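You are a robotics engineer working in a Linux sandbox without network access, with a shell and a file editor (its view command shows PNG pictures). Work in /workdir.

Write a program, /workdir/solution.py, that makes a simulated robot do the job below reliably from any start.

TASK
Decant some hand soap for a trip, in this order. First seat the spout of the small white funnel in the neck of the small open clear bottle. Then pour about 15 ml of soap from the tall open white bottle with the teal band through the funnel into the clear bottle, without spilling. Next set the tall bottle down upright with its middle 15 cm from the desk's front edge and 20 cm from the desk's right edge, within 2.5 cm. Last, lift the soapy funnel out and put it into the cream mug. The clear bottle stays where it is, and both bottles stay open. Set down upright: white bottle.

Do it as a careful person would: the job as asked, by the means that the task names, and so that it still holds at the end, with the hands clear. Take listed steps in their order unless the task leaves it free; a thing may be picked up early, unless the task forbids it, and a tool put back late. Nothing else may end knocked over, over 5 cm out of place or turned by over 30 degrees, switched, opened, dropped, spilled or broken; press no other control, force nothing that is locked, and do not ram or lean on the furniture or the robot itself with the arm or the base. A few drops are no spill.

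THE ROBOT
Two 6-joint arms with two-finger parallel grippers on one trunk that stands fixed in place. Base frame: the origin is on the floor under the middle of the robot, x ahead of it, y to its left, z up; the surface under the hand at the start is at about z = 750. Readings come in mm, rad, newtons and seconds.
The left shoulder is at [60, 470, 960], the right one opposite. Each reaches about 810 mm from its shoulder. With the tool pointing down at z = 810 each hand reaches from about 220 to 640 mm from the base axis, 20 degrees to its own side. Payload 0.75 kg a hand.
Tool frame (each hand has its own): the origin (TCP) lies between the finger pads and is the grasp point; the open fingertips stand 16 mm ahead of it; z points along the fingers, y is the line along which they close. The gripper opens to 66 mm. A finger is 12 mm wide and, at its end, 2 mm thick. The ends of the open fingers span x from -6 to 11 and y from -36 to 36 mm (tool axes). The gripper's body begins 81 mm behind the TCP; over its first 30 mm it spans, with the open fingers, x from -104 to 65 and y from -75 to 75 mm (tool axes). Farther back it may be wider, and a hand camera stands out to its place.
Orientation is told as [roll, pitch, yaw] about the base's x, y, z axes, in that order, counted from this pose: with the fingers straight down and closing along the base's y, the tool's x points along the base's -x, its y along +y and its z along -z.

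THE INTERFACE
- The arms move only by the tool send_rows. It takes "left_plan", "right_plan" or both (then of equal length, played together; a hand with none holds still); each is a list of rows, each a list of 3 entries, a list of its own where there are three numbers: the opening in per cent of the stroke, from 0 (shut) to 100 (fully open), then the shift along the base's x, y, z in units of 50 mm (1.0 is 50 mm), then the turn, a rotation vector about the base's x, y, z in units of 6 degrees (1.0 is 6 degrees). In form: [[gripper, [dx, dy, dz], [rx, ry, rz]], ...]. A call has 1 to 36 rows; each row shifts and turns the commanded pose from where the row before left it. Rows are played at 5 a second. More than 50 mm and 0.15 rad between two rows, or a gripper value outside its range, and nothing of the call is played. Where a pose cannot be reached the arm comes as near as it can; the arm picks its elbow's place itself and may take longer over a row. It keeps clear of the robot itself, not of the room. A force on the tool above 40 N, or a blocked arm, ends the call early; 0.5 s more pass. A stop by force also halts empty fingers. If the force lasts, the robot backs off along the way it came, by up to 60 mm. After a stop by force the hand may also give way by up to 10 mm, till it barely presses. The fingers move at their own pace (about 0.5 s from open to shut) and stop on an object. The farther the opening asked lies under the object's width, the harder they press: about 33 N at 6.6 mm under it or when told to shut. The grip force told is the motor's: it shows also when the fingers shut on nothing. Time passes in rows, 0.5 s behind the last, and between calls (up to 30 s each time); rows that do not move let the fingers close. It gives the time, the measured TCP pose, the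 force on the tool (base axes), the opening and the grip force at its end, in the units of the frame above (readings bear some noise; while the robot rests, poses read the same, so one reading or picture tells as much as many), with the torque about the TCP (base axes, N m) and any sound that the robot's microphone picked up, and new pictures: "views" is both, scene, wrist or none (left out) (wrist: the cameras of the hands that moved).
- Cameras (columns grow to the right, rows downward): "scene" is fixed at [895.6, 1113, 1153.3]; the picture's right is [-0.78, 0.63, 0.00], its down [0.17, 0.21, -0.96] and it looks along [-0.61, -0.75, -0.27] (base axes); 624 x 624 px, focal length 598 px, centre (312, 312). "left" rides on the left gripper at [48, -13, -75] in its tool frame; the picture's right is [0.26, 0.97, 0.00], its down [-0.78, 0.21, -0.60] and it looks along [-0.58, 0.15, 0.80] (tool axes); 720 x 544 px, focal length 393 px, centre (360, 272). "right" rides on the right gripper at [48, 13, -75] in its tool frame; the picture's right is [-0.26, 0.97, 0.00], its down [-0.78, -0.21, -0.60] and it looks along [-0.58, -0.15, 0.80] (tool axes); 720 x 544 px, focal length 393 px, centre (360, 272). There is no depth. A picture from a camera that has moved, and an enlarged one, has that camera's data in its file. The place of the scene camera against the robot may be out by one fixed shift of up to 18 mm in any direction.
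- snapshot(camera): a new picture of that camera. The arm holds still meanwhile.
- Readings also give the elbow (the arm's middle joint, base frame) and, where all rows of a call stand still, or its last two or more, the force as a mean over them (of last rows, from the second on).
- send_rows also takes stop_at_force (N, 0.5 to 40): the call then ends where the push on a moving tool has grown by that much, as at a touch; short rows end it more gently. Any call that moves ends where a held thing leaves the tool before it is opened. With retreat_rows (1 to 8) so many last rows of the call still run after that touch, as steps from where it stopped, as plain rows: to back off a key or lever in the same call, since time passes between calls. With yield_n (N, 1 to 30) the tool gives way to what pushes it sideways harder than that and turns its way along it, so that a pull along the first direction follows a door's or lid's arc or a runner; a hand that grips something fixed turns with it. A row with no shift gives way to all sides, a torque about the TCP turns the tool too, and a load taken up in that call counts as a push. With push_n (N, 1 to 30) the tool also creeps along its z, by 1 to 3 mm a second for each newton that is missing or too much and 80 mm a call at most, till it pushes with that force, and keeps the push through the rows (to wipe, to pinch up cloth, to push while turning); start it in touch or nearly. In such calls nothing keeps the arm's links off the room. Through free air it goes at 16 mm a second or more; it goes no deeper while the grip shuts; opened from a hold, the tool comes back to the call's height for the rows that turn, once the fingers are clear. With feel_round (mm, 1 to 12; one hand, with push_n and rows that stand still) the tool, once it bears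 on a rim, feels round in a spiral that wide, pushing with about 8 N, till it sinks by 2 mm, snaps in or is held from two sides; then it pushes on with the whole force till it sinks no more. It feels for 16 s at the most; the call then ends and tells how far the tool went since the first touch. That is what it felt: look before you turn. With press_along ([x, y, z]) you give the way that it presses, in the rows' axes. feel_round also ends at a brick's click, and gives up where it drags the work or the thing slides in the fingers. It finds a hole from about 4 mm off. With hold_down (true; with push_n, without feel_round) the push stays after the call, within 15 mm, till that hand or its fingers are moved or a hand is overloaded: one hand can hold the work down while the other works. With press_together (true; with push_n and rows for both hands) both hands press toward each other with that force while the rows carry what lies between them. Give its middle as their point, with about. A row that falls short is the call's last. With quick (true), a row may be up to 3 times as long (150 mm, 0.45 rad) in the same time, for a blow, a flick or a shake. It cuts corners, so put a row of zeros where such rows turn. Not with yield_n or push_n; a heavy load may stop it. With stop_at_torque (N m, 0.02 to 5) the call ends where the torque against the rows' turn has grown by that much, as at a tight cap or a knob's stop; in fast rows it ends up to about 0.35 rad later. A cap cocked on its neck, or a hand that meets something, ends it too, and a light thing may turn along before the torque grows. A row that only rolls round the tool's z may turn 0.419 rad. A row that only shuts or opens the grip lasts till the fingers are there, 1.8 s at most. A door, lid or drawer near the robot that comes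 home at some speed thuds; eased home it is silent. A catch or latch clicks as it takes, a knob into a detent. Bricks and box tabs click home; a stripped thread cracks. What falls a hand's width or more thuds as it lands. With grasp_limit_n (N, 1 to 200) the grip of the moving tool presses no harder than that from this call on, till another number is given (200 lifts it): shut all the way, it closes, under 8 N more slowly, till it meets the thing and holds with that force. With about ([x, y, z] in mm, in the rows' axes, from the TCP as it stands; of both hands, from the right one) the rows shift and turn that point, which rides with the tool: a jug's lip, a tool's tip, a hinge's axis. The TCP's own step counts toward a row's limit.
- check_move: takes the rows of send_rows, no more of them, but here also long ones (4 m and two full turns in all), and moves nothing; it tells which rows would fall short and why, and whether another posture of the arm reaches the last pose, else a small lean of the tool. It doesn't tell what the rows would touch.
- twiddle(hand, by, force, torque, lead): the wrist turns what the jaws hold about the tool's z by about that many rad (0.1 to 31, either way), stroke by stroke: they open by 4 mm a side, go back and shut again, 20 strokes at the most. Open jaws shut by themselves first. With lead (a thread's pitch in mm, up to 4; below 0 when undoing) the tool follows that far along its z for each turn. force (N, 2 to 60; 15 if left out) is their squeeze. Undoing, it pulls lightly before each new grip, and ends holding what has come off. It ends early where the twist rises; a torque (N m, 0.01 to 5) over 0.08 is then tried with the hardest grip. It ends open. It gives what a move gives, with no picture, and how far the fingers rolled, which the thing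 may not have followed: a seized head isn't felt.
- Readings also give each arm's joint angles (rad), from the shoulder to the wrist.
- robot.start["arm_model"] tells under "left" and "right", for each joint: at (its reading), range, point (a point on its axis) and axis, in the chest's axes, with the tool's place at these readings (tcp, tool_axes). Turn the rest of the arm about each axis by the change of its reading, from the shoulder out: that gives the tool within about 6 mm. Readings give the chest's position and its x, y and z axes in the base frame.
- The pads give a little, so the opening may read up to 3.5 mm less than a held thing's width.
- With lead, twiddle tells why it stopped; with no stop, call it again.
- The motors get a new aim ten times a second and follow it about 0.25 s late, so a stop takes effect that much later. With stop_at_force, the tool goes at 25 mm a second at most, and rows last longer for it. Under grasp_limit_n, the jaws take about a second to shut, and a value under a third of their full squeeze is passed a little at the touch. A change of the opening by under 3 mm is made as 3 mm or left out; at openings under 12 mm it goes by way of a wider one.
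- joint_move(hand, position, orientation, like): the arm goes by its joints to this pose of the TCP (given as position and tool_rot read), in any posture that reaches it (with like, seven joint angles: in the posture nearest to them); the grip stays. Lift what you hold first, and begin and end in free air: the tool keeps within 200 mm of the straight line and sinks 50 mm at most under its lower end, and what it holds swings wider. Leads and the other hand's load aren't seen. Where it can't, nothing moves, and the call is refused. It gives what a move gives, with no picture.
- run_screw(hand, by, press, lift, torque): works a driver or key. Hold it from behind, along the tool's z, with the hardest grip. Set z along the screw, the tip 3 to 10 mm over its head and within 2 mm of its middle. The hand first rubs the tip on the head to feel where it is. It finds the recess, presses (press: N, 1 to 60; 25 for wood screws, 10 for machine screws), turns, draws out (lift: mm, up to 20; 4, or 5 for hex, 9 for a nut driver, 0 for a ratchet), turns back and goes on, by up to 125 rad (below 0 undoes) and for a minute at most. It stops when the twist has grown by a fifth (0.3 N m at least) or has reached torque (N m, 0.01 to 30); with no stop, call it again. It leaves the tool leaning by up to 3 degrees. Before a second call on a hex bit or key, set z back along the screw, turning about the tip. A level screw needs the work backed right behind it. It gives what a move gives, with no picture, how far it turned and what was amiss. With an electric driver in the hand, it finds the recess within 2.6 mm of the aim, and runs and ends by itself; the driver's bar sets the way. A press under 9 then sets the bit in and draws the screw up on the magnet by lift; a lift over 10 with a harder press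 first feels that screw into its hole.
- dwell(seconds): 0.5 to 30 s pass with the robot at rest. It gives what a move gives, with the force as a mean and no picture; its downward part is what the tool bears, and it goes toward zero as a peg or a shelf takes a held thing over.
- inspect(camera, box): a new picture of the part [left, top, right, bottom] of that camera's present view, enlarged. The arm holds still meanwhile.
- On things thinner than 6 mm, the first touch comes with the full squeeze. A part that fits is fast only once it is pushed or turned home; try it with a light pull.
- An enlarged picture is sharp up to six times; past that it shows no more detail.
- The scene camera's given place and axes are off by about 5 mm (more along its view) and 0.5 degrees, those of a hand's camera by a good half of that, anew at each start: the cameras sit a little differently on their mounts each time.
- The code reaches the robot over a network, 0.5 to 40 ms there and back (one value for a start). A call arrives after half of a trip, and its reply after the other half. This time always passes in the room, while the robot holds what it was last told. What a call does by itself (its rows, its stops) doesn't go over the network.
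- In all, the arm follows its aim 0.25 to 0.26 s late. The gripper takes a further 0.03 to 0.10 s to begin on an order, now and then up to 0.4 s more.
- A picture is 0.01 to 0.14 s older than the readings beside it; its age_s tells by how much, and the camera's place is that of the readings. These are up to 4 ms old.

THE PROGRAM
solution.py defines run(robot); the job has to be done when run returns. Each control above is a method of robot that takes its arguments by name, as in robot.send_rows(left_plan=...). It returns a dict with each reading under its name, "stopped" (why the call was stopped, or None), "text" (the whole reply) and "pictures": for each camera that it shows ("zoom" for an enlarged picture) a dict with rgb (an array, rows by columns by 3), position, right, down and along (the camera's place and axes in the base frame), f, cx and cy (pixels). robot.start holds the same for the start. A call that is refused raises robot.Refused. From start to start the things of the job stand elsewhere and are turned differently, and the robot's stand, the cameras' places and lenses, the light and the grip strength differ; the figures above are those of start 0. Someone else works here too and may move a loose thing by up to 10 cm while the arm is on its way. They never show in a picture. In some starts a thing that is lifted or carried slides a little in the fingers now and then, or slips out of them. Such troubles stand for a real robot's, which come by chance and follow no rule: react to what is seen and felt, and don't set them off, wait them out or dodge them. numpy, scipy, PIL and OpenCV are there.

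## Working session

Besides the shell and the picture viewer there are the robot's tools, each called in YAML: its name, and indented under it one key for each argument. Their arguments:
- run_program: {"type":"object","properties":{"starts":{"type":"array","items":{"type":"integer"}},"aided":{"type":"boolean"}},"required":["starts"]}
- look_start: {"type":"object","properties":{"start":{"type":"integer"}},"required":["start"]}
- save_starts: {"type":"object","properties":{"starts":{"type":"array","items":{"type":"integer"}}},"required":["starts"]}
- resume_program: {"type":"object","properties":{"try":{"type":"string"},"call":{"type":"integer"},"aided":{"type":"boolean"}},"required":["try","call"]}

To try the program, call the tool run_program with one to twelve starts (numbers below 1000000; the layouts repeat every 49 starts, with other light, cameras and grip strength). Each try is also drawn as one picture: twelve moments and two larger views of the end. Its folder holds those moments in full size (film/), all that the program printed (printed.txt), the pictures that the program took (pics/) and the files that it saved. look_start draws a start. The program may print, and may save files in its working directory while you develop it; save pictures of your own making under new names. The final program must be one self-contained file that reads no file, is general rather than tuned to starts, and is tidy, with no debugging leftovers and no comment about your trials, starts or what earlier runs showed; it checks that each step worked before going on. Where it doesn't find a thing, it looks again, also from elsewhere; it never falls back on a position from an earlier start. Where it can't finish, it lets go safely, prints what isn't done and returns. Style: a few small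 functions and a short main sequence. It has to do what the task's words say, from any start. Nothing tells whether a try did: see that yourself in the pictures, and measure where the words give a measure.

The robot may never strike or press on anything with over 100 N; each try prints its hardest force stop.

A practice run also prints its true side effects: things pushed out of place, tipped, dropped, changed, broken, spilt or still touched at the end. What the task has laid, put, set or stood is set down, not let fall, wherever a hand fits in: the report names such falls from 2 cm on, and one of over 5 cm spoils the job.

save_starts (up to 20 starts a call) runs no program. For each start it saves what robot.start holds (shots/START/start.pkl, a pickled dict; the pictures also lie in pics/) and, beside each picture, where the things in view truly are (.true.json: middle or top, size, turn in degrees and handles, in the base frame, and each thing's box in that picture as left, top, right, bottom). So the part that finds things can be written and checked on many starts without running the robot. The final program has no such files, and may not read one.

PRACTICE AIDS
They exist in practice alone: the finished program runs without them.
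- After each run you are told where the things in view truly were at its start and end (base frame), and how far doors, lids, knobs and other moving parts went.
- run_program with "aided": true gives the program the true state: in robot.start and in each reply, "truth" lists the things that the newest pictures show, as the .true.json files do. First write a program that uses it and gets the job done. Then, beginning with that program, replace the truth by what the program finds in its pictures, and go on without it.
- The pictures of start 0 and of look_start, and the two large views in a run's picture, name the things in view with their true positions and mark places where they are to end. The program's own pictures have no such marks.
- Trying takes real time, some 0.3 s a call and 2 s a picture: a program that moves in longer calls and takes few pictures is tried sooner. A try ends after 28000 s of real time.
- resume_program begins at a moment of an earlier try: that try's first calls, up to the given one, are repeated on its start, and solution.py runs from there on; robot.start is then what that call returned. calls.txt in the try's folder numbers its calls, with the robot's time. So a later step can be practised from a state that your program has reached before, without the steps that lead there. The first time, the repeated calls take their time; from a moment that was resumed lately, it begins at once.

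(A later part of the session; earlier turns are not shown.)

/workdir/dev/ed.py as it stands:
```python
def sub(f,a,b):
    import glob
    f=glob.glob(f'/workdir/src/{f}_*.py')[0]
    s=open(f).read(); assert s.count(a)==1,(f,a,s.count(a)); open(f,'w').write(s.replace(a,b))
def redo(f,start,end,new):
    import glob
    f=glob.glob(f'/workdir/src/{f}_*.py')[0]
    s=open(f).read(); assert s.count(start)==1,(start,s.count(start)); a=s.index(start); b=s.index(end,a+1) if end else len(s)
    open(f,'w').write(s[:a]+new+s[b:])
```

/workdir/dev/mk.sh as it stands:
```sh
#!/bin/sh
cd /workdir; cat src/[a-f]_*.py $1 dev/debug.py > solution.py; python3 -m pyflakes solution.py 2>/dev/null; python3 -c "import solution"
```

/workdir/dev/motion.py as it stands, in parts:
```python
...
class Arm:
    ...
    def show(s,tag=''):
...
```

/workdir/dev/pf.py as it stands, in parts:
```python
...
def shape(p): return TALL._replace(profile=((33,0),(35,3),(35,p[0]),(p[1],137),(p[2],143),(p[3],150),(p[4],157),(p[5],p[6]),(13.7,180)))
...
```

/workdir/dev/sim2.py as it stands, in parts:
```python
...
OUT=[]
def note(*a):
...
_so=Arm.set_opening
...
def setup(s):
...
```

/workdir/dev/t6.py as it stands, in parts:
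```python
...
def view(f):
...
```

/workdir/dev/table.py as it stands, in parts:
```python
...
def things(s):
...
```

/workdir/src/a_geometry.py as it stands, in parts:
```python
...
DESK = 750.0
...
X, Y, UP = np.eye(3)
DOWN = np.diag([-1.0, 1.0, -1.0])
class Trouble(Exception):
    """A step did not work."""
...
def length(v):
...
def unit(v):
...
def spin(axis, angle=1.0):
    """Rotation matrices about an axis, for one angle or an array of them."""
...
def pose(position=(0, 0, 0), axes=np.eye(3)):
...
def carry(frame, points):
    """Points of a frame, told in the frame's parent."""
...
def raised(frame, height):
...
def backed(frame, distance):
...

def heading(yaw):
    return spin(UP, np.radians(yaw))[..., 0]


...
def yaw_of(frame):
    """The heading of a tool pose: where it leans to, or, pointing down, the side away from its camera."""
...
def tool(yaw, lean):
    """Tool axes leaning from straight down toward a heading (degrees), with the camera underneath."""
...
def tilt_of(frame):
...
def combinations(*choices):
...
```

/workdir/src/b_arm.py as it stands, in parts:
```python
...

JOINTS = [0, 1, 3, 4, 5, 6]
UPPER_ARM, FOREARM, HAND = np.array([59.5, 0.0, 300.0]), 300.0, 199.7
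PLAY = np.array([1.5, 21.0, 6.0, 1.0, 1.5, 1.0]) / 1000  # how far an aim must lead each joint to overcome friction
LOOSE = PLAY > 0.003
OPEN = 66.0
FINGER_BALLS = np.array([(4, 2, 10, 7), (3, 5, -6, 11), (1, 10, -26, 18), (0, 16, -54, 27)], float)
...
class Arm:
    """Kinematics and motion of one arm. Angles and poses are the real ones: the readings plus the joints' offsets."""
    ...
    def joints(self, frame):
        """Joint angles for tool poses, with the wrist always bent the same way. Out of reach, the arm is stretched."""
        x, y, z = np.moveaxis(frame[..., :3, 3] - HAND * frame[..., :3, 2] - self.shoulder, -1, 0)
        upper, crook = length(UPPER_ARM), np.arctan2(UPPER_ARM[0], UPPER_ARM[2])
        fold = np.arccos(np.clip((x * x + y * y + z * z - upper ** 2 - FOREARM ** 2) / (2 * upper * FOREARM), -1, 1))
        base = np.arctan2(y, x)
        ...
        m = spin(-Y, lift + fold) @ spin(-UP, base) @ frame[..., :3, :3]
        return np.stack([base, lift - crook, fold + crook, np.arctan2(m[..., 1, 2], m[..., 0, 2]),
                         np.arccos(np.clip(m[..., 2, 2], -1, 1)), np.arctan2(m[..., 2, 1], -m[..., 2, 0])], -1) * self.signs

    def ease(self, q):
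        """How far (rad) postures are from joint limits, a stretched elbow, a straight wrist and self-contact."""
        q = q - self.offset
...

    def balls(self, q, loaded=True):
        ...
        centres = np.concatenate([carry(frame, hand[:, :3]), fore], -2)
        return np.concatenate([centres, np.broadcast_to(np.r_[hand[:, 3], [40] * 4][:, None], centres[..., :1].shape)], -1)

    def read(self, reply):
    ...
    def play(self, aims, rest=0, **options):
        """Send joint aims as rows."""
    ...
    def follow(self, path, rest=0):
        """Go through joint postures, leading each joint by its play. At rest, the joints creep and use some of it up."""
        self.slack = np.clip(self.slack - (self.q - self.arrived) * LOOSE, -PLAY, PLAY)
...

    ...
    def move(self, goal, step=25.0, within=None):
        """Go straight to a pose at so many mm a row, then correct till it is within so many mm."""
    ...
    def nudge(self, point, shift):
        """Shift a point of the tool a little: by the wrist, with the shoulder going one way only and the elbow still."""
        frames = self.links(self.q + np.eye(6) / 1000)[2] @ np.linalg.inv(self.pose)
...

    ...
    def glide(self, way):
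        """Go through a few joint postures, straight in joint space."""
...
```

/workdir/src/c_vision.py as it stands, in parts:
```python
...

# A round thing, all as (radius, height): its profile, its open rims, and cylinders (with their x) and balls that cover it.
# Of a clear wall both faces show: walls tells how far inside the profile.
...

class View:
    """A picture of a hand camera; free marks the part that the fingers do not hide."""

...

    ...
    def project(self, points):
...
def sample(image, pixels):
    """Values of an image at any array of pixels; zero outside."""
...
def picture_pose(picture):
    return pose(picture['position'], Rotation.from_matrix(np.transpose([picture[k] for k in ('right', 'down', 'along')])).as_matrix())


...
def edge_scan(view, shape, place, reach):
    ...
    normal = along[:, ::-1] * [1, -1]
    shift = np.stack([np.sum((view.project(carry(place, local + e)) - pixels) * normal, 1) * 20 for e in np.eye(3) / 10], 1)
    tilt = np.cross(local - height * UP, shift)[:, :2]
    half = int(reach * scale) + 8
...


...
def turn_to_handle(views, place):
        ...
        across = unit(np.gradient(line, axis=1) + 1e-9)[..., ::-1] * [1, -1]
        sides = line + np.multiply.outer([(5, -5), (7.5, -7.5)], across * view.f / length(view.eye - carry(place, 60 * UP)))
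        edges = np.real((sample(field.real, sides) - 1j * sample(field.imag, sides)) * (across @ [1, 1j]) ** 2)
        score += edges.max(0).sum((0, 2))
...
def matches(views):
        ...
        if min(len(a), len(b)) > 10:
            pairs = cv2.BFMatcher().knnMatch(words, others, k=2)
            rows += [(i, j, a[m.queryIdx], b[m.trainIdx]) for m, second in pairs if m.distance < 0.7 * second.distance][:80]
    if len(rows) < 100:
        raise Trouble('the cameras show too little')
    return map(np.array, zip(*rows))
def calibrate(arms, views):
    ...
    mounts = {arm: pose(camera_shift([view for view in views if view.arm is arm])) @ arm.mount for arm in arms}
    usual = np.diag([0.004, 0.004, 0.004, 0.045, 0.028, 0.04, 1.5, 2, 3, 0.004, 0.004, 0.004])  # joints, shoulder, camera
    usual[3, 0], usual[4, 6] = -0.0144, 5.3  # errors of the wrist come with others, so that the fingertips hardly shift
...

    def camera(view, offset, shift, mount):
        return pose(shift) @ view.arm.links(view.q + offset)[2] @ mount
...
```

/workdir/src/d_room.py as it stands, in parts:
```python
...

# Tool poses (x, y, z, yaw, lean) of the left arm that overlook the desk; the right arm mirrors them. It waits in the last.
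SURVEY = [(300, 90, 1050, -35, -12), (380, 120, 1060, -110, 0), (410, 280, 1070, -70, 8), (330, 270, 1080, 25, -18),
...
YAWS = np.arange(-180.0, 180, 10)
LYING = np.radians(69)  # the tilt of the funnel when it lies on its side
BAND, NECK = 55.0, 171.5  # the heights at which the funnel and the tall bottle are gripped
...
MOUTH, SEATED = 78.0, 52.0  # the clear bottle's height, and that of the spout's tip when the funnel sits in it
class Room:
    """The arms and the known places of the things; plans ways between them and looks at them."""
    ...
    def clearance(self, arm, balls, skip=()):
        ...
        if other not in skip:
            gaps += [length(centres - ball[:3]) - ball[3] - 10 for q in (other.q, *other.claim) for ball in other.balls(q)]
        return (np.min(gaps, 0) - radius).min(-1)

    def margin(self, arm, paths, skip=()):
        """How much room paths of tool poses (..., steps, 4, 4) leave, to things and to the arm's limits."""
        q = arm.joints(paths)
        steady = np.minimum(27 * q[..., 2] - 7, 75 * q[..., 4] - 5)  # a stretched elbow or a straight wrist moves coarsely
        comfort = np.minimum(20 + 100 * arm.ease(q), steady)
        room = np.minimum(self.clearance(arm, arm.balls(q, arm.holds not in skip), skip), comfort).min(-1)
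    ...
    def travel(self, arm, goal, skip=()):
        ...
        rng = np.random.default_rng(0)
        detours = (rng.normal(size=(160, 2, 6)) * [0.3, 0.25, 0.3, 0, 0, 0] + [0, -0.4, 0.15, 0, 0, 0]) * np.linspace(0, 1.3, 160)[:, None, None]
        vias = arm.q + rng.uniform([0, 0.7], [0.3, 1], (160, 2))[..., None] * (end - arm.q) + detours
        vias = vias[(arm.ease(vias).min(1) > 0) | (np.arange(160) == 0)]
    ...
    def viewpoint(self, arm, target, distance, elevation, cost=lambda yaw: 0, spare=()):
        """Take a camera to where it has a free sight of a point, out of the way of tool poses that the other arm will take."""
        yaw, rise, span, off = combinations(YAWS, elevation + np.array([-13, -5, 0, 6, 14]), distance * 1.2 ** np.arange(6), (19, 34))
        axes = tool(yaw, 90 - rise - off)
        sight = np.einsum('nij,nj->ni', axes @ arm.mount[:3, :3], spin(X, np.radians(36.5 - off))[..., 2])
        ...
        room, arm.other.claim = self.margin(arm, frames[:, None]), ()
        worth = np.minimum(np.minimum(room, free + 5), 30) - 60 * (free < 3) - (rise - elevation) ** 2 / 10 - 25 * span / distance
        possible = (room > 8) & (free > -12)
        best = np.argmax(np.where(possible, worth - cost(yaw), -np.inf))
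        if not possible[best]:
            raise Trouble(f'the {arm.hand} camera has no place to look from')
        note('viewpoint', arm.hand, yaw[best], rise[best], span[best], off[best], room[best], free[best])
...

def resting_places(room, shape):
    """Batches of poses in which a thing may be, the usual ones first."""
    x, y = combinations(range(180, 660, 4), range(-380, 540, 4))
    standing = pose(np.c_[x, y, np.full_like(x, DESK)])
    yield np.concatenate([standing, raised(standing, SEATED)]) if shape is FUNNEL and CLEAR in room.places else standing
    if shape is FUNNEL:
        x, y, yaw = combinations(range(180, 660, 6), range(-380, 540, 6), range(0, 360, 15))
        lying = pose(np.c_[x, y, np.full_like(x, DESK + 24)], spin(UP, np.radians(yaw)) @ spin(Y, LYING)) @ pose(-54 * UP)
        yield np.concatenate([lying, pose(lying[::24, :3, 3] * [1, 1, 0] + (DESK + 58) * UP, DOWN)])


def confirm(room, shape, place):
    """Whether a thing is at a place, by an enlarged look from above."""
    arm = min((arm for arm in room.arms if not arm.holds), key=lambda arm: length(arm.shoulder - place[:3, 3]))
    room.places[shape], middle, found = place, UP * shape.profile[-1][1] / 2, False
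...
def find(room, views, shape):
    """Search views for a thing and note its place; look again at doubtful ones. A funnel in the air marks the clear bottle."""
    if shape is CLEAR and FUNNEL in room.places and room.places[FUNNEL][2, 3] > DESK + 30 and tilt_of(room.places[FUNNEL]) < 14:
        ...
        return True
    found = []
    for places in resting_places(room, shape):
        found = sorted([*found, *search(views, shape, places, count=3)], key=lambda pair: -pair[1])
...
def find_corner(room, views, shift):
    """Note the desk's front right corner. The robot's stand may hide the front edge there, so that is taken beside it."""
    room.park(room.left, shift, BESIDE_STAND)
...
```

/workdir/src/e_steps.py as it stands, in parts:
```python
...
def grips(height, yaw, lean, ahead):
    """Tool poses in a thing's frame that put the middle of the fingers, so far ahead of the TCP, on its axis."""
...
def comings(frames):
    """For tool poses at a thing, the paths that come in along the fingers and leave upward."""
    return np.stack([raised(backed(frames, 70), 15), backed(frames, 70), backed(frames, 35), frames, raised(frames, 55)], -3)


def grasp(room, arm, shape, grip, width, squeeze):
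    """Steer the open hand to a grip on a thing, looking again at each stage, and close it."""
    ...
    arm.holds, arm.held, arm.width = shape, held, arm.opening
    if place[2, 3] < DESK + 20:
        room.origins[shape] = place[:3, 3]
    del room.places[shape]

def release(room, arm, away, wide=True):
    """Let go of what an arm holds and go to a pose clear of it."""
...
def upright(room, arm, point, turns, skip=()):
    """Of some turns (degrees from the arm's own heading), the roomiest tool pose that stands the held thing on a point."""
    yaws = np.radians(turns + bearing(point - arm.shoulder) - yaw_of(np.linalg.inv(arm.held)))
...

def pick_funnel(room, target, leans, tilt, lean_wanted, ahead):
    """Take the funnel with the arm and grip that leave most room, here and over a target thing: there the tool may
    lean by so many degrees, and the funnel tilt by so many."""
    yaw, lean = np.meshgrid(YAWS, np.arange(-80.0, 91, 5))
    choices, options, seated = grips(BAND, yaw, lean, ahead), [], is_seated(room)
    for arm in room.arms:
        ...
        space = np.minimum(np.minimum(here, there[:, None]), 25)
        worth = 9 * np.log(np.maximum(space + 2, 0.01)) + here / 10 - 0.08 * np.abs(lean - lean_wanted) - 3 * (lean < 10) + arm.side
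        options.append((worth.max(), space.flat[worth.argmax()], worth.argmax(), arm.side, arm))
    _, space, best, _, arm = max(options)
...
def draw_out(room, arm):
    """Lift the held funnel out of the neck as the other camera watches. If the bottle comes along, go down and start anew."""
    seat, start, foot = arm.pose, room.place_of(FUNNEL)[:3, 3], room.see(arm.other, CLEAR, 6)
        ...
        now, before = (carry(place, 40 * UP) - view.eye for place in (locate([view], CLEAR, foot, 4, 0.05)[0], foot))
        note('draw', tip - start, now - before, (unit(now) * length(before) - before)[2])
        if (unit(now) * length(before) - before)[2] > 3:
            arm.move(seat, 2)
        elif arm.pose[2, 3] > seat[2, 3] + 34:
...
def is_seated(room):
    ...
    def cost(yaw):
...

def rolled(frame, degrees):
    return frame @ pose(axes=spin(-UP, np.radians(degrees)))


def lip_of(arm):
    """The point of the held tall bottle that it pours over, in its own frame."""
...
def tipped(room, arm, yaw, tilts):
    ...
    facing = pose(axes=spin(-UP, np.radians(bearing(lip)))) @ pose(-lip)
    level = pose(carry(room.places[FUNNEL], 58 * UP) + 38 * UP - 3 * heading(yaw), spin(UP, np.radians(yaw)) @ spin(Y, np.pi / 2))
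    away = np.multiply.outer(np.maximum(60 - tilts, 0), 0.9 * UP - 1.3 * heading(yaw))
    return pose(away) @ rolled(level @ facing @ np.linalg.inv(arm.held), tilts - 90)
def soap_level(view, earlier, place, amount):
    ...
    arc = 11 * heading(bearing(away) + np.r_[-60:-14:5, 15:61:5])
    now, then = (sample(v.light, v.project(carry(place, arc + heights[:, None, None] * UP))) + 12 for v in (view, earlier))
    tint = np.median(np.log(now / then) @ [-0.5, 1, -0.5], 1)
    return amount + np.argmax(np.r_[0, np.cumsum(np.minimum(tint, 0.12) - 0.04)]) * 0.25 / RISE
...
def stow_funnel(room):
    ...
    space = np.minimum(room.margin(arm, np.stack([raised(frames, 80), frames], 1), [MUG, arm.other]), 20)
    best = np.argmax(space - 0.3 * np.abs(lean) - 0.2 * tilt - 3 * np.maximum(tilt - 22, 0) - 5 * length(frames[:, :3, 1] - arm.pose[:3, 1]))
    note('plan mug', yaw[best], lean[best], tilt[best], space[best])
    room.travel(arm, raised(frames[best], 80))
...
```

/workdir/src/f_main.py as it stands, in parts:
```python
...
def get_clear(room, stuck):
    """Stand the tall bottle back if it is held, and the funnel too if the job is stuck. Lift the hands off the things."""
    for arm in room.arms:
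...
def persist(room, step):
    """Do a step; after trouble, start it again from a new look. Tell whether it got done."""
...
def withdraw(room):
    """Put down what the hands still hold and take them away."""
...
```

```bash
cd /workdir; export PYTHONPATH=$PYTHONPATH:dev; python3 - <<'E'
from ed import *
# ---- arms
redo('b',"        return np.stack([base, lift - crook","    def ease","""        roll, bend = np.arctan2(m[..., 1, 2], m[..., 0, 2]), np.arccos(np.clip(m[..., 2, 2], -1, 1))
        twist = np.arctan2(m[..., 2, 1], -m[..., 2, 0])
        return np.stack([base, lift - crook, fold + crook, roll, bend, twist], -1) * self.signs

""")
sub('b',"""        return np.concatenate([centres, np.broadcast_to(np.r_[hand[:, 3], [40] * 4][:, None], centres[..., :1].shape)], -1)
""","""        radii = np.broadcast_to(np.r_[hand[:, 3], [40] * 4], centres.shape[:-1])
        return np.concatenate([centres, radii[..., None]], -1)
""")
sub('b',"Go through joint postures, leading each joint by its play. At rest, the joints creep and use some of it up.","Go through joint postures, leading each joint by its play. At rest, the joints creep and use some up.")
sub('b',"Shift a point of the tool a little: by the wrist, with the shoulder going one way only and the elbow still.","Shift a point of the tool a little: by the wrist, with the shoulder going one way and the elbow still.")
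sub('b',"JOINTS = [0, 1, 3, 4, 5, 6]\n","JOINTS = [0, 1, 3, 4, 5, 6]  # the six joints that move, among the seven that are read\n")
sub('b',"LOOSE = PLAY > 0.003\n","LOOSE = PLAY > 0.003  # the joints that creep on after a move\n")
# ---- vision
redo('c',"# A round thing, all as","class View",'''# A round thing that stands on its origin. profile and rims: (radius, height), and for a thread its pitch;
# bulk: cylinders (radius, height, x) and balls: (radius, height) that cover it; walls: how far inside edges show.
Shape = namedtuple('Shape', 'name profile rims bulk balls walls', defaults=((), (0,)))
FUNNEL = Shape('funnel', profile=((4.8, 0), (5.4, 25.3), (25.5, 51.5), (25.5, 58)), rims=((25.5, 58), (24.7, 58)),
               bulk=((26, 58, 0),), balls=((6, 6), (26, 52)))
CLEAR = Shape('clear bottle', profile=((12.8, 0.5), (14.55, 3), (14.55, 55.3), (9, 66.2), (9, 78)),
              rims=tuple((9.3, z, 2.65) for z in (70.55, 71.45, 73.2, 74.1)), bulk=((15, 78, 0),), walls=(0, 0.55))
TALL = Shape('tall bottle', profile=((33, 0), (35, 3), (35, 129), (34.2, 134), (32.3, 138.5), (14, 164.8), (14, 180)),
             rims=((14, 180), (13, 180)), bulk=((35, 150, 0), (14, 180, 0)),
             balls=((40, 28), (38, 62), (38, 95), (37, 128), (15, 170)))
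MUG = Shape('mug', profile=((36, 0), (39, 4), (39, 95)), rims=((39, 95), (35, 95)),
            bulk=((39, 95, 0), (10, 86, 50), (12, 84, 66)))
HANDLE = [(46, 0, 81), (52, 0, 81), (58, 0, 79), (65, 0, 74), (70, 0, 66), (72, 0, 56), (69, 0, 44), (62, 0, 31),
          (52, 0, 21)]


''')
sub('c',"""    return pose(picture['position'], Rotation.from_matrix(np.transpose([picture[k] for k in ('right', 'down', 'along')])).as_matrix())
""","""    axes = np.transpose([picture['right'], picture['down'], picture['along']])
    return pose(picture['position'], Rotation.from_matrix(axes).as_matrix())
""")
sub('c',"""    shift = np.stack([np.sum((view.project(carry(place, local + e)) - pixels) * normal, 1) * 20 for e in np.eye(3) / 10], 1)
""","""    moved = view.project(carry(place, local + np.eye(3)[:, None] / 10))
    shift = 20 * np.sum((moved - pixels) * normal, -1).T
""")
sub('c',"""        sides = line + np.multiply.outer([(5, -5), (7.5, -7.5)], across * view.f / length(view.eye - carry(place, 60 * UP)))
""","""        scale = view.f / length(view.eye - carry(place, 60 * UP))
        sides = line + np.multiply.outer([(5, -5), (7.5, -7.5)], across * scale)
""")
sub('c',"""            pairs = cv2.BFMatcher().knnMatch(words, others, k=2)
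            rows += [(i, j, a[m.queryIdx], b[m.trainIdx]) for m, second in pairs if m.distance < 0.7 * second.distance][:80]
""","""            pairs = cv2.BFMatcher().knnMatch(words, others, k=2)
            distinct = [best for best, second in pairs if best.distance < 0.7 * second.distance]
            rows += [(i, j, a[match.queryIdx], b[match.trainIdx]) for match in distinct[:80]]
""")
redo('c',"    usual = np.diag([0.004","    def camera(view","""    # Usual errors of the joints, the shoulder and the camera. Those of the wrist come with others that make up for
    # them, so that they turn the fingertips but hardly shift them.
    usual = np.diag([0.004, 0.004, 0.004, 0.045, 0.028, 0.04, 1.5, 2, 3, 0.004, 0.004, 0.004])
    usual[3, 0], usual[4, 6] = -0.0144, 5.3

    def settings(x):
        errors = x.reshape(2, 12) @ usual
        return {arm: (e[:6], e[6:9], mounts[arm] @ pose(axes=spin(e[9:]))) for arm, e in zip(arms, errors)}

""")
# ---- room
sub('d',"# Tool poses (x, y, z, yaw, lean) of the left arm that overlook the desk; the right arm mirrors them. It waits in the last.","# Tool poses (x, y, z, yaw, lean) of the left arm that overlook the desk; it waits in the last. The right mirrors them.")
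sub('d',"""            gaps += [length(centres - ball[:3]) - ball[3] - 10 for q in (other.q, *other.claim) for ball in other.balls(q)]
""","""            taken = np.vstack([other.balls(q) for q in (other.q, *other.claim)])
            gaps += [length(centres - ball[:3]) - ball[3] - 10 for ball in taken]
""")
sub('d',"""        steady = np.minimum(27 * q[..., 2] - 7, 75 * q[..., 4] - 5)  # a stretched elbow or a straight wrist moves coarsely
""","""        steady = np.minimum(27 * q[..., 2] - 7, 75 * q[..., 4] - 5)  # a straight elbow or wrist moves coarsely
""")
sub('d',"""        detours = (rng.normal(size=(160, 2, 6)) * [0.3, 0.25, 0.3, 0, 0, 0] + [0, -0.4, 0.15, 0, 0, 0]) * np.linspace(0, 1.3, 160)[:, None, None]
""","""        detours = rng.normal(size=(160, 2, 6)) * [0.3, 0.25, 0.3, 0, 0, 0] + [0, -0.4, 0.15, 0, 0, 0]
        detours *= np.linspace(0, 1.3, 160)[:, None, None]
""")
sub('d',"Take a camera to where it has a free sight of a point, out of the way of tool poses that the other arm will take.","Take a camera to a free sight of a point, out of the way of tool poses that the other arm will take.")
sub('d',"""        yaw, rise, span, off = combinations(YAWS, elevation + np.array([-13, -5, 0, 6, 14]), distance * 1.2 ** np.arange(6), (19, 34))
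""","""        rises, spans = elevation + np.array([-13, -5, 0, 6, 14]), distance * 1.2 ** np.arange(6)
        yaw, rise, span, off = combinations(YAWS, rises, spans, (19, 34))
""")
sub('d',"""        worth = np.minimum(np.minimum(room, free + 5), 30) - 60 * (free < 3) - (rise - elevation) ** 2 / 10 - 25 * span / distance
        possible = (room > 8) & (free > -12)
        best = np.argmax(np.where(possible, worth - cost(yaw), -np.inf))
""","""        worth = np.minimum(np.minimum(room, free + 5), 30) - 60 * (free < 3)
        worth -= (rise - elevation) ** 2 / 10 + 25 * span / distance + cost(yaw)
        possible = (room > 8) & (free > -12)
        best = np.argmax(np.where(possible, worth, -np.inf))
""")
redo('d',"def resting_places","def confirm",'''def resting_places(room, shape):
    """Batches of poses in which a thing may be: standing or seated first, then lying or upside down."""
    x, y = combinations(range(180, 660, 4), range(-380, 540, 4))
    standing = pose(np.c_[x, y, np.full_like(x, DESK)])
    may_sit = shape is FUNNEL and CLEAR in room.places
    yield np.concatenate([standing, raised(standing, SEATED)]) if may_sit else standing
    if shape is FUNNEL:
        x, y, yaw = combinations(range(180, 660, 6), range(-380, 540, 6), range(0, 360, 15))
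        spots = np.c_[x, y, np.full_like(x, DESK)]
        lying = pose(spots + 24 * UP, spin(UP, np.radians(yaw)) @ spin(Y, LYING)) @ pose(-54 * UP)
        yield np.concatenate([lying, pose(spots[yaw == 0] + 58 * UP, DOWN)])


''')
redo('d','''    """Search views for a thing and note its place;''',"    found = []\n",'''    """Search views for a thing and keep its place; look again at doubtful ones."""
    funnel = room.places.get(FUNNEL)
    if shape is CLEAR and funnel is not None and funnel[2, 3] > DESK + 30 and tilt_of(funnel) < 14:
        room.places[CLEAR] = pose(np.r_[funnel[:2, 3], DESK])  # a funnel in the air sits in the clear bottle
        return True
''')
sub('d',"Note the desk's front right corner. The robot's stand may hide the front edge there, so that is taken beside it.","Find the desk's front right corner. The robot's stand may hide the front edge, so that is taken beside it.")
# ---- steps
sub('e',"""    return np.stack([raised(backed(frames, 70), 15), backed(frames, 70), backed(frames, 35), frames, raised(frames, 55)], -3)
""","""    outside = backed(frames, 70)
    return np.stack([raised(outside, 15), outside, backed(frames, 35), frames, raised(frames, 55)], -3)
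""")
sub('e',"Of some turns (degrees from the arm's own heading), the roomiest tool pose that stands the held thing on a point.","The roomiest tool pose that stands the held thing on a point, of some turns (degrees) from the arm's heading.")
sub('e',"""        worth = 9 * np.log(np.maximum(space + 2, 0.01)) + here / 10 - 0.08 * np.abs(lean - lean_wanted) - 3 * (lean < 10) + arm.side
""","""        worth = 9 * np.log(np.maximum(space + 2, 0.01)) + here / 10 + arm.side
        worth -= 0.08 * np.abs(lean - lean_wanted) + 3 * (lean < 10)
""")
sub('e',"Lift the held funnel out of the neck as the other camera watches. If the bottle comes along, go down and start anew.","Lift the held funnel out of the neck as the other camera watches. If the bottle comes along, start anew.")
sub('e',"""        note('draw', tip - start, now - before, (unit(now) * length(before) - before)[2])
        if (unit(now) * length(before) - before)[2] > 3:
""","""        risen = (unit(now) * length(before) - before)[2]
        note('draw', tip - start, now - before, risen)
        if risen > 3:
""")
sub('e',"""    level = pose(carry(room.places[FUNNEL], 58 * UP) + 38 * UP - 3 * heading(yaw), spin(UP, np.radians(yaw)) @ spin(Y, np.pi / 2))
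""","""    over_funnel = carry(room.places[FUNNEL], 58 * UP) + 38 * UP - 3 * heading(yaw)
    level = pose(over_funnel, spin(UP, np.radians(yaw)) @ spin(Y, np.pi / 2))
""")
sub('e',"""    now, then = (sample(v.light, v.project(carry(place, arc + heights[:, None, None] * UP))) + 12 for v in (view, earlier))
""","""    wall = carry(place, arc + heights[:, None, None] * UP)
    now, then = (sample(v.light, v.project(wall)) + 12 for v in (view, earlier))
""")
sub('e',"""    best = np.argmax(space - 0.3 * np.abs(lean) - 0.2 * tilt - 3 * np.maximum(tilt - 22, 0) - 5 * length(frames[:, :3, 1] - arm.pose[:3, 1]))
""","""    turn = length(frames[:, :3, 1] - arm.pose[:3, 1])
    best = np.argmax(space - 0.3 * np.abs(lean) - 0.2 * tilt - 3 * np.maximum(tilt - 22, 0) - 5 * turn)
""")
sub('e',"""    if place[2, 3] < DESK + 20:
        room.origins[shape] = place[:3, 3]
""","""    if shape is TALL or not is_seated(room):
        room.origins[shape] = place[:3, 3]
""")
sub('e',"def pick_funnel(room, target",'''def lay_over(room):
    """Take a funnel that stands on its rim by the spout, and lay it on its side."""
    yaw, side = combinations(YAWS, (-1, 1))
    choices, place = grips(10, yaw, 135 * side, 9), room.places[FUNNEL]
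    laid = raised(place @ pose(30 * UP, spin(heading(yaw + 90), side * np.pi / 2)) @ pose(-30 * UP), -2) @ choices
    paths = np.stack([comings(place @ choices), comings(laid)])
    space = np.array([room.margin(arm, paths, [FUNNEL, arm.other]).min(0) for arm in room.arms])
    which, best = np.unravel_index(space.argmax(), space.shape)
    note('plan lay', which, yaw[best], side[best], space.max())
    if space.max() < 0:
        raise Trouble('the funnel is out of reach')
    arm = room.arms[which]
    grasp(room, arm, FUNNEL, choices[best], 10, 12)
    for frame in (raised(arm.pose, 40), raised(laid[best], 40), laid[best]):
        arm.move(frame, 8)
    release(room, arm, backed(arm.pose, 60))
    survey(room)


def pick_funnel(room, target''')
sub('e',"""    yaw, lean = np.meshgrid(YAWS, np.arange(-80.0, 91, 5))
""","""    if tilt_of(room.places[FUNNEL]) > 150:
        lay_over(room)
    yaw, lean = np.meshgrid(YAWS, np.arange(-80.0, 91, 5))
""")
sub('f',"Stand the tall bottle back if it is held, and the funnel too if the job is stuck. Lift the hands off the things.","Stand a held tall bottle back, and a held funnel too if the job is stuck. Lift the hands off the things.")
E
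awk 'length>120 && !/^ *note/{print FILENAME":"FNR": "$0}' src/*.py; sh dev/mk.sh; cd dev; python3 sim2.py 0 21 43; cat > t2.py <<'E'
__name__="x"; import sys; exec(open("/workdir/dev/sim2.py").read())
def survey(room): pass
def so(self,mm,squeeze=200): _so(self,mm or 10,squeeze)
Arm.set_opening=so
for s in range(0,49,3):
    room=setup(s); OUT.clear(); room.places[FUNNEL]=pose(room.places[FUNNEL][:3,3]+58*UP,DOWN); p=room.places[FUNNEL][:3,3]
    try: lay_over(room)
    except Trouble as e: OUT.append('!! '+str(e))
    print(s,p,OUT,room.places.get(FUNNEL,pose())[:3,2:].T,[a.pose[:3,2] for a in room.arms])
E
python3 t2.py
```

```text
0 funnel  l 20 50 17|v r 20 28 252|v r 100 33 252|tall gr 10 25|plan po 90 24|v l -80 28 276|funnel  l 50 70 24|v r 90 28 276|plan mu -30 50 20 20|v r 100 40 250|v l -90 82 200
21 funnel  r 50 35 15|v l -50 28 302|v l -90 28 363|tall gr 10 25|plan po 90 25|v l -70 33 331|funnel  r 100 30 16|v l -60 28 276|plan mu 70 50 20 15|v l -60 40 250|v l -90 82 200
43 funnel  l -100 55 14|v r 0 33 302|v r 100 33 210|tall gr 10 25|plan po 90 25|v l -80 28 276|funnel  l -70 70 21|v r 80 28 276|plan mu -50 50 20 20|v r 70 35 250|v l -90 82 200
0 [440.  28. 808.] ['plan la 1 130 -1 -80', '!! the funnel is out of reach'] [[  0.   0.  -1.]
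 [440.  28. 808.]] [array([ 0., -0., -1.]), array([-0., -0., -1.])]
3 [432.  57. 808.] ['plan la 1 120 -1 -75', '!! the funnel is out of reach'] [[  0.   0.  -1.]
 [432.  57. 808.]] [array([-0.,  0., -1.]), array([ 0., -0., -1.])]
6 [430. 274. 808.] ['plan la 1 90 -1 -41', '!! the funnel is out of reach'] [[  0.   0.  -1.]
 [430. 274. 808.]] [array([-0.,  0., -1.]), array([-0., -0., -1.])]
9 [350. 124. 808.] ['plan la 1 130 -1 -73', '!! the funnel is out of reach'] [[  0.   0.  -1.]
 [350. 124. 808.]] [array([-0.,  0., -1.]), array([-0., -0., -1.])]
12 [441.  48. 808.] ['plan la 1 120 -1 -76', '!! the funnel is out of reach'] [[  0.   0.  -1.]
 [441.  48. 808.]] [array([-0.,  0., -1.]), array([-0., -0., -1.])]
15 [284.   8. 808.] ['plan la 0 60 -1 -99', '!! the funnel is out of reach'] [[  0.   0.  -1.]
 [284.   8. 808.]] [array([-0.,  0., -1.]), array([-0., -0., -1.])]
18 [435.  -8. 808.] ['plan la 0 -130 -1 -84', '!! the funnel is out of reach'] [[  0.   0.  -1.]
 [435.  -8. 808.]] [array([-0.,  0., -1.]), array([ 0.,  0., -1.])]
21 [476.  54. 808.] ['plan la 1 140 -1 -70', '!! the funnel is out of reach'] [[  0.   0.  -1.]
 [476.  54. 808.]] [array([-0.,  0., -1.]), array([ 0., -0., -1.])]
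24 [379.  20. 808.] ['plan la 1 120 -1 -90', '!! the funnel is out of reach'] [[  0.   0.  -1.]
 [379.  20. 808.]] [array([-0.,  0., -1.]), array([-0., -0., -1.])]
27 [335. -36. 808.] ['plan la 0 -120 -1 -93', '!! the funnel is out of reach'] [[  0.   0.  -1.]
 [335. -36. 808.]] [array([ 0., -0., -1.]), array([-0., -0., -1.])]
30 [444.  21. 808.] ['plan la 1 130 -1 -80', '!! the funnel is out of reach'] [[  0.   0.  -1.]
 [444.  21. 808.]] [array([-0.,  0., -1.]), array([-0., -0., -1.])]
33 [334.  50. 808.] ['plan la 1 120 -1 -89', '!! the funnel is out of reach'] [[  0.   0.  -1.]
 [334.  50. 808.]] [array([-0.,  0., -1.]), array([-0., -0., -1.])]
36 [347. 121. 808.] ['plan la 1 130 -1 -74', '!! the funnel is out of reach'] [[  0.   0.  -1.]
 [347. 121. 808.]] [array([-0.,  0., -1.]), array([-0.,  0., -1.])]
39 [410. 102. 808.] ['plan la 1 110 -1 -70', '!! the funnel is out of reach'] [[  0.   0.  -1.]
 [410. 102. 808.]] [array([-0., -0., -1.]), array([-0., -0., -1.])]
42 [370. 105. 808.] ['plan la 1 110 -1 -74', '!! the funnel is out of reach'] [[  0.   0.  -1.]
 [370. 105. 808.]] [array([-0.,  0., -1.]), array([-0., -0., -1.])]
45 [430. 316. 808.] ['plan la 1 150 -1 -37', '!! the funnel is out of reach'] [[  0.   0.  -1.]
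 [430. 316. 808.]] [array([-0.,  0., -1.]), array([-0., -0., -1.])]
48 [336.  95. 808.] ['plan la 1 120 -1 -79', '!! the funnel is out of reach'] [[  0.   0.  -1.]
 [336.  95. 808.]] [array([-0.,  0., -1.]), array([-0., -0., -1.])]<string>:196: UserWarning: Gimbal lock detected. Setting third angle to zero since it is not possible to uniquely determine all angles.
```

```bash
cd /workdir; export PYTHONPATH=$PYTHONPATH:dev; python3 - <<'E'
from ed import *
sub('e',"spin(heading(yaw + 90), side * np.pi / 2)","spin(heading(yaw - 90), side * np.pi / 2)")
E
cd dev; python3 t2.py 2>&1 | grep -v "^ " | cut -c1-100
```

```text
0 [440.  28. 808.] ['plan la 0 -180 -1 -32', '!! the funnel is out of reach'] [[  0.   0.  -1.]
3 [432.  57. 808.] ['plan la 0 140 -1 -9', '!! the funnel is out of reach'] [[  0.   0.  -1.]
6 [430. 274. 808.] ['plan la 0 -90 -1 19'] [[ -0.  -1.   0.]
9 [350. 124. 808.] ['plan la 0 -30 -1 19'] [[ -0.9  -0.5   0. ]
12 [441.  48. 808.] ['plan la 0 -180 -1 -32', '!! the funnel is out of reach'] [[  0.   0.  -1.]
15 [284.   8. 808.] ['plan la 0 -20 -1 -16', '!! the funnel is out of reach'] [[  0.   0.  -1.]
18 [435.  -8. 808.] ['plan la 0 -180 -1 -32', '!! the funnel is out of reach'] [[  0.   0.  -1.]
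21 [476.  54. 808.] ['plan la 0 -180 -1 -32', '!! the funnel is out of reach'] [[  0.   0.  -1.]
24 [379.  20. 808.] ['plan la 0 -40 -1 -11', '!! the funnel is out of reach'] [[  0.   0.  -1.]
27 [335. -36. 808.] ['plan la 1 20 1 -12', '!! the funnel is out of reach'] [[  0.   0.  -1.]
30 [444.  21. 808.] ['plan la 0 -180 -1 -32', '!! the funnel is out of reach'] [[  0.   0.  -1.]
33 [334.  50. 808.] ['plan la 0 -40 -1 19'] [[ -0.8  -0.6   0. ]
36 [347. 121. 808.] ['plan la 0 -60 -1 19'] [[ -0.5  -0.9   0. ]
39 [410. 102. 808.] ['plan la 0 140 1 12'] [[ -0.8  -0.6  -0. ]
42 [370. 105. 808.] ['plan la 0 150 1 -20', '!! the funnel is out of reach'] [[  0.   0.  -1.]
45 [430. 316. 808.] ['plan la 0 -100 -1 19'] [[  0.2  -1.    0. ]
48 [336.  95. 808.] ['plan la 0 -20 1 -0', '!! the funnel is out of reach'] [[  0.   0.  -1.]
```

```bash
cd /workdir; export PYTHONPATH=$PYTHONPATH:dev; python3 - <<'E'
from ed import *
redo('e',"    yaw, side = combinations(YAWS, (-1, 1))","    paths = np.stack","""    yaw, lean, side = combinations(YAWS, range(110, 171, 10), (-1, 1))
    choices, place = grips(10, yaw, side * lean, 9), room.places[FUNNEL]
    swing = pose(30 * UP, spin(heading(yaw - 90), side * np.radians(75))) @ pose(-30 * UP)
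    laid = raised(place @ swing @ choices, 6)
""")
sub('e',"yaw[best], side[best], space.max()","yaw[best], side[best] * lean[best], space.max()")
E
cd dev; python3 t2.py 2>&1 | grep -v "^ " | cut -c1-100
```

```text
0 [440.  28. 808.] ['plan la 0 130 -110 -19', '!! the funnel is out of reach'] [[  0.   0.  -1.]
3 [432.  57. 808.] ['plan la 0 -20 -110 11'] [[ -0.9  -0.3  -0.3]
6 [430. 274. 808.] ['plan la 0 -80 -150 32'] [[ -0.2  -1.   -0.3]
9 [350. 124. 808.] ['plan la 0 -40 140 31'] [[  0.7   0.6  -0.3]
12 [441.  48. 808.] ['plan la 0 -30 -110 9'] [[ -0.8  -0.5  -0.3]
15 [284.   8. 808.] ['plan la 1 -160 -130 4'] [[  0.9  -0.3  -0.3]
18 [435.  -8. 808.] ['plan la 0 -180 -110 -32', '!! the funnel is out of reach'] [[  0.   0.  -1.]
21 [476.  54. 808.] ['plan la 0 -180 -110 -32', '!! the funnel is out of reach'] [[  0.   0.  -1.]
24 [379.  20. 808.] ['plan la 0 -30 -120 14'] [[ -0.8  -0.5  -0.3]
27 [335. -36. 808.] ['plan la 1 20 -130 11'] [[ -0.9   0.3  -0.3]
30 [444.  21. 808.] ['plan la 0 -180 -110 -32', '!! the funnel is out of reach'] [[  0.   0.  -1.]
33 [334.  50. 808.] ['plan la 0 140 -120 25'] [[  0.7   0.6  -0.3]
36 [347. 121. 808.] ['plan la 0 -40 -140 32'] [[ -0.7  -0.6  -0.3]
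39 [410. 102. 808.] ['plan la 0 130 150 22'] [[ -0.6  -0.7  -0.3]
42 [370. 105. 808.] ['plan la 0 0 -120 2'] [[ -1.    0.   -0.3]
45 [430. 316. 808.] ['plan la 0 -90 -150 32'] [[ -0.   -1.   -0.3]
48 [336.  95. 808.] ['plan la 0 -50 -120 14'] [[ -0.6  -0.7  -0.3]
```

```bash
cd /workdir; export PYTHONPATH=$PYTHONPATH:dev; python3 - <<'E'
from ed import *
redo('e',"    yaw, lean, side = combinations(YAWS, range(110","    paths = np.stack","""    yaw, lean, roll = combinations(YAWS, (-135, -125, 125, 135), (-110, 110))
    choices, place = grips(10, yaw, lean, 9), room.places[FUNNEL]
    middle = pose(carry(np.linalg.inv(choices), 30 * UP))
    laid = raised(rolled(place @ choices @ middle, roll), 6) @ np.linalg.inv(middle)
""")
sub('e',"yaw[best], side[best] * lean[best], space.max()","yaw[best], lean[best], roll[best], space.max()")
sub('e','''def rolled(frame, degrees):
    return frame @ pose(axes=spin(-UP, np.radians(degrees)))


''','')
sub('a','def heading(yaw)','''def rolled(frame, degrees):
    return frame @ pose(axes=spin(-UP, np.radians(degrees)))


def heading(yaw)''')
E
cd dev; python3 t2.py 2>&1 | grep -v "^ " | cut -c1-100
```

```text
0 [440.  28. 808.] ['plan la 0 -30 -135 110 10', '!! the left arm cannot follow its path'] [[0. 0. 1
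3 [432.  57. 808.] ['plan la 1 -10 -135 -110 10', '!! the right arm cannot follow its path'] [[0. 0.
6 [430. 274. 808.] ['plan la 0 -50 -135 -110 10'] [[ -0.1   0.9  -0.3]
9 [350. 124. 808.] ['plan la 0 -60 -135 -110 10'] [[ -0.2   0.9  -0.3]
12 [441.  48. 808.] ['plan la 1 -90 -135 -110 10'] [[ -0.7   0.7  -0.3]
15 [284.   8. 808.] ['plan la 0 160 -135 110 10'] [[ -0.9   0.4  -0.3]
18 [435.  -8. 808.] ['plan la 0 0 -135 110 10', '!! the left arm cannot follow its path'] [[0. 0. 1.
21 [476.  54. 808.] ['plan la 0 100 -135 -110 10', '!! the left arm cannot follow its path'] [[0. 0.
24 [379.  20. 808.] ['plan la 1 -40 -135 110 10'] [[  0.9  -0.1  -0.3]
27 [335. -36. 808.] ['plan la 0 90 -135 -110 10', '!! the left arm cannot follow its path'] [[0. 0. 
30 [444.  21. 808.] ['plan la 0 90 -135 -110 10', '!! the left arm cannot follow its path'] [[0. 0. 
33 [334.  50. 808.] ['plan la 0 140 -135 110 10'] [[ -0.9   0.1  -0.3]
36 [347. 121. 808.] ['plan la 0 -30 -135 -110 10'] [[  0.2   0.9  -0.3]
39 [410. 102. 808.] ['plan la 0 -40 -135 110 10', '!! the left arm cannot follow its path'] [[0. 0. 
42 [370. 105. 808.] ['plan la 1 -90 -135 110 10', '!! the right arm cannot follow its path'] [[0. 0.
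45 [430. 316. 808.] ['plan la 0 -90 -135 -110 10'] [[ -0.7   0.7  -0.3]
48 [336.  95. 808.] ['plan la 0 -40 -135 -110 10'] [[  0.1   0.9  -0.3]
```

```bash
cd /workdir; export PYTHONPATH=$PYTHONPATH:dev; python3 - <<'E'
from ed import *
redo('e',"    laid = raised(rolled(place","    which, best","""    swing = [raised(rolled(place @ choices @ middle, roll * share / 3), lift) @ np.linalg.inv(middle)
             for share, lift in ((1, 45), (2, 45), (3, 45), (3, 6))]
    paths = np.concatenate([comings(place @ choices), np.stack(swing, 1)], 1)
    space = np.array([room.margin(arm, paths, [FUNNEL, arm.other]) for arm in room.arms])
""")
sub('e',"for frame in (raised(arm.pose, 40), raised(laid[best], 40), laid[best]):","for frame in paths[best, 4:]:")
sub('e',"(-135, -125, 125, 135), (-110, 110))","(-135, -125, 125, 135), (-115, 115))")
sub('e',"    which, best = np.unravel_index(space.argmax(), space.shape)\n","    which, best = np.unravel_index(np.argmax(space + room_for), space.shape)\n".replace('np.argmax(space + room_for)','space.argmax()'))
E
cd dev; python3 t2.py 2>&1 | grep -v "^ " | cut -c1-100; cd ..; cat > dev/x_flip.py <<'E'
def flip(room):
    """practice only: drop the funnel upside down"""
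    place=room.places[FUNNEL]; arm=room.left
    yaw=YAWS; choices=grips(BAND,yaw,65,9)
    s=place@choices; top=raised(s,90)
    def end(k): return pose(place[:3,3]+95*UP, tool(yaw_of(s[k]),100)@spin(UP,np.pi))
    sp=room.margin(arm,comings(s),[FUNNEL]); best=np.argmax(np.minimum(sp,15)-np.abs(np.array([yaw_of(f) for f in s])+45)/10)
    grasp(room,arm,FUNNEL,choices[best],51,12)
    arm.move(raised(arm.pose,130),10)
    arm.move(pose(arm.pose[:3,3],tool(yaw_of(arm.pose),95)),20)
    q=arm.q.copy(); q[5]+=np.pi*(-1 if q[5]>0 else 1); q[5]=np.clip(q[5],-2.95,2.95); arm.glide([arm.q,q])
    arm.move(raised(arm.pose,DESK+115-arm.pose[2,3]),10)
    note('flipped',arm.pose@arm.held)
    release(room,arm,raised(backed(arm.pose,40),60))
def run(robot):
    room=Room(robot); survey(room); flip(room); get_clear(room,False); note('mark'); survey(room); persist(room,seat_funnel); withdraw(room)
E
sh dev/mk.sh dev/x_flip.py
```

```text
0 [440.  28. 808.] ['plan la 0 90 -135 115 10'] [[ -0.6  -0.7  -0.3]
3 [432.  57. 808.] ['plan la 0 0 -135 -115 10'] [[  0.7   0.6  -0.3]
6 [430. 274. 808.] ['plan la 0 -40 -135 -115 10'] [[  0.1   0.9  -0.3]
9 [350. 124. 808.] ['plan la 0 -40 -135 -115 10'] [[  0.1   0.9  -0.3]
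12 [441.  48. 808.] ['plan la 0 -10 -135 -115 10'] [[  0.6   0.8  -0.3]
15 [284.   8. 808.] ['plan la 1 -150 -135 -115 10'] [[ -0.9  -0.2  -0.3]
18 [435.  -8. 808.] ['plan la 0 110 -135 115 10'] [[ -0.8  -0.4  -0.3]
21 [476.  54. 808.] ['plan la 1 -40 -135 -115 10'] [[  0.1   0.9  -0.3]
24 [379.  20. 808.] ['plan la 0 -10 -135 -115 10'] [[  0.6   0.8  -0.3]
27 [335. -36. 808.] ['plan la 1 40 -135 115 10'] [[  0.1  -0.9  -0.3]
30 [444.  21. 808.] ['plan la 0 -10 -135 -115 10'] [[  0.6   0.8  -0.3]
33 [334.  50. 808.] ['plan la 0 -50 -135 -115 10', '!! the left arm cannot follow its path'] [[ -0. 
36 [347. 121. 808.] ['plan la 0 100 -135 115 10'] [[ -0.8  -0.6  -0.3]
39 [410. 102. 808.] ['plan la 1 -40 -135 115 10'] [[  1.   -0.   -0.3]
42 [370. 105. 808.] ['plan la 0 -60 -135 -115 10'] [[ -0.2   0.9  -0.3]
45 [430. 316. 808.] ['plan la 0 -40 -135 -115 10'] [[  0.1   0.9  -0.3]
48 [336.  95. 808.] ['plan la 0 -60 -135 -115 10'] [[ -0.2   0.9  -0.3]
```

run_program:
  starts: [131,136,138]
  aided: true

```text
start 131: the program ran to its end; ended at 320 s after 170 calls; force stops 0; side effects: none; picture: runs/055_start131/film.png
truly, at the start (base frame, mm): small funnel middle [334.0, 50.0, 779.0], turned 63.0 degrees; travel spray bottle middle [491.0, -13.0, 789.0], turned -133.0 degrees; soap refill bottle middle [425.0, -144.0, 840.0], turned -166.0 degrees; desk front top [320.0, 230.0, 750.0], turned -90.0 degrees; mug middle [368.0, 266.0, 797.0], turned 18.0 degrees; clear sprayer hood middle [620.0, -49.0, 836.0], turned -90.0 degrees; sprayer button middle [620.0, -49.0, 837.0], slid to -0.0 (shut 0.0, open 4.0); refill cap middle [500.0, -280.0, 759.0], turned -90.0 degrees; sprayer top middle [620.0, -49.0, 790.0], turned -90.0 degrees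; hand soap pump middle [726.0, -236.0, 937.0], slid to -0.0 (shut 0.0, open 13.0); pointed cap middle [727.0, -115.0, 841.0], turned -90.0 degrees; hand soap bottle collar middle [734.0, -243.0, 836.0], turned -132.0 degrees; round cap middle [733.0, -149.0, 829.0], turned -82.0 degrees
truly, at the end (base frame, mm): small funnel middle [491.0, -13.0, 831.0], turned 119.0 degrees; travel spray bottle middle [491.0, -13.0, 789.0], turned -133.0 degrees; soap refill bottle middle [425.0, -144.0, 840.0], turned -166.0 degrees; desk front top [320.0, 230.0, 750.0], turned -90.0 degrees; mug middle [368.0, 266.0, 797.0], turned 18.0 degrees; refill cap middle [500.0, -280.0, 759.0], turned -90.0 degrees
truly, parts that move: sprayer button slides from 0 (shut) to 4 (open) mm: -0 at the start, -0 to -0 on the way, -0 at the end; hand soap pump slides from 0 (shut) to 13 (open) mm: -0 at the start, -0 to -0 on the way, -0 at the end; right desk drawer slides from 0 (shut) to 350 (open) mm: 0 at the start, 0 to 0 on the way, 0 at the end

start 136: the program ran to its end; ended at 307 s after 148 calls; force stops 0; side effects: none; picture: runs/055_start136/film.png
truly, at the start (base frame, mm): small funnel middle [372.0, 3.0, 779.0], turned -30.0 degrees; travel spray bottle middle [452.0, -70.0, 789.0], turned -50.0 degrees; soap refill bottle middle [370.0, -148.0, 840.0], turned -123.0 degrees; desk front top [270.0, 230.0, 750.0], turned -90.0 degrees; mug middle [274.0, 182.0, 797.0], turned 39.0 degrees; refill cap middle [450.0, -280.0, 759.0], turned -90.0 degrees; hand soap pump middle [676.0, -236.0, 937.0], slid to -0.0 (shut 0.0, open 13.0); clear sprayer hood middle [570.0, -49.0, 836.0], turned -90.0 degrees; sprayer button middle [570.0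, -49.0, 837.0], slid to -0.0 (shut 0.0, open 4.0); sprayer top middle [570.0, -49.0, 790.0], turned -90.0 degrees; hand soap bottle collar middle [684.0, -243.0, 836.0], turned -132.0 degrees; pointed cap middle [677.0, -115.0, 841.0], turned -90.0 degrees; round cap middle [683.0, -149.0, 829.0], turned -82.0 degrees; hand soap bottle middle [684.0, -243.0, 828.0], turned -132.0 degrees; crumpled tissue middle [572.0, 269.0, 757.0], its own corners [[505.0, 282.0, 760.0], [558.0, 205.0, 758.0], [638.0, 249.0, 756.0], [603.0, 336.0, 755.0]], 74% lying open; cooling lotion bottle middle [683.0, -149.0, 788.0], turned -82.0 degrees
truly, at the end (base frame, mm): small funnel middle [451.0, -68.0, 831.0], turned -159.0 degrees; travel spray bottle middle [451.0, -68.0, 789.0], turned -50.0 degrees; soap refill bottle middle [370.0, -148.0, 840.0], turned -123.0 degrees; desk front top [270.0, 230.0, 750.0], turned -90.0 degrees; mug middle [274.0, 182.0, 797.0], turned 39.0 degrees; refill cap middle [450.0, -280.0, 759.0], turned -90.0 degrees
truly, parts that move: hand soap pump slides from 0 (shut) to 13 (open) mm: -0 at the start, -0 to -0 on the way, -0 at the end; sprayer button slides from 0 (shut) to 4 (open) mm: -0 at the start, -0 to -0 on the way, -0 at the end

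start 138: the program ran to its end; ended at 306 s after 149 calls; force stops 0; side effects: none; picture: runs/055_start138/film.png
truly, at the start (base frame, mm): small funnel middle [276.0, 82.0, 779.0], turned 26.0 degrees; travel spray bottle middle [451.0, 23.0, 789.0], turned -163.0 degrees; soap refill bottle middle [364.0, -118.0, 840.0], turned -174.0 degrees; desk front top [270.0, 280.0, 750.0], turned -90.0 degrees; mug middle [287.0, 195.0, 797.0], turned 95.0 degrees; clear sprayer hood middle [570.0, 1.0, 836.0], turned -90.0 degrees; sprayer button middle [570.0, 1.0, 837.0], slid to -0.0 (shut 0.0, open 4.0); refill cap middle [450.0, -230.0, 759.0], turned -90.0 degrees; sprayer top middle [570.0, 0.0, 790.0], turned -90.0 degrees; hand soap pump middle [676.0, -186.0, 937.0], slid to -0.0 (shut 0.0, open 13.0)
truly, at the end (base frame, mm): small funnel middle [451.0, 23.0, 834.0], turned -34.0 degrees; travel spray bottle middle [451.0, 23.0, 789.0], turned -162.0 degrees; soap refill bottle middle [364.0, -118.0, 840.0], turned -174.0 degrees; desk front top [270.0, 280.0, 750.0], turned -90.0 degrees; mug middle [282.0, 200.0, 797.0], turned 85.0 degrees; refill cap middle [450.0, -230.0, 759.0], turned -90.0 degrees
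truly, parts that move: sprayer button slides from 0 (shut) to 4 (open) mm: -0 at the start, -0 to -0 on the way, -0 at the end; hand soap pump slides from 0 (shut) to 13 (open) mm: -0 at the start, -0 to -0 on the way, -0 at the end
```

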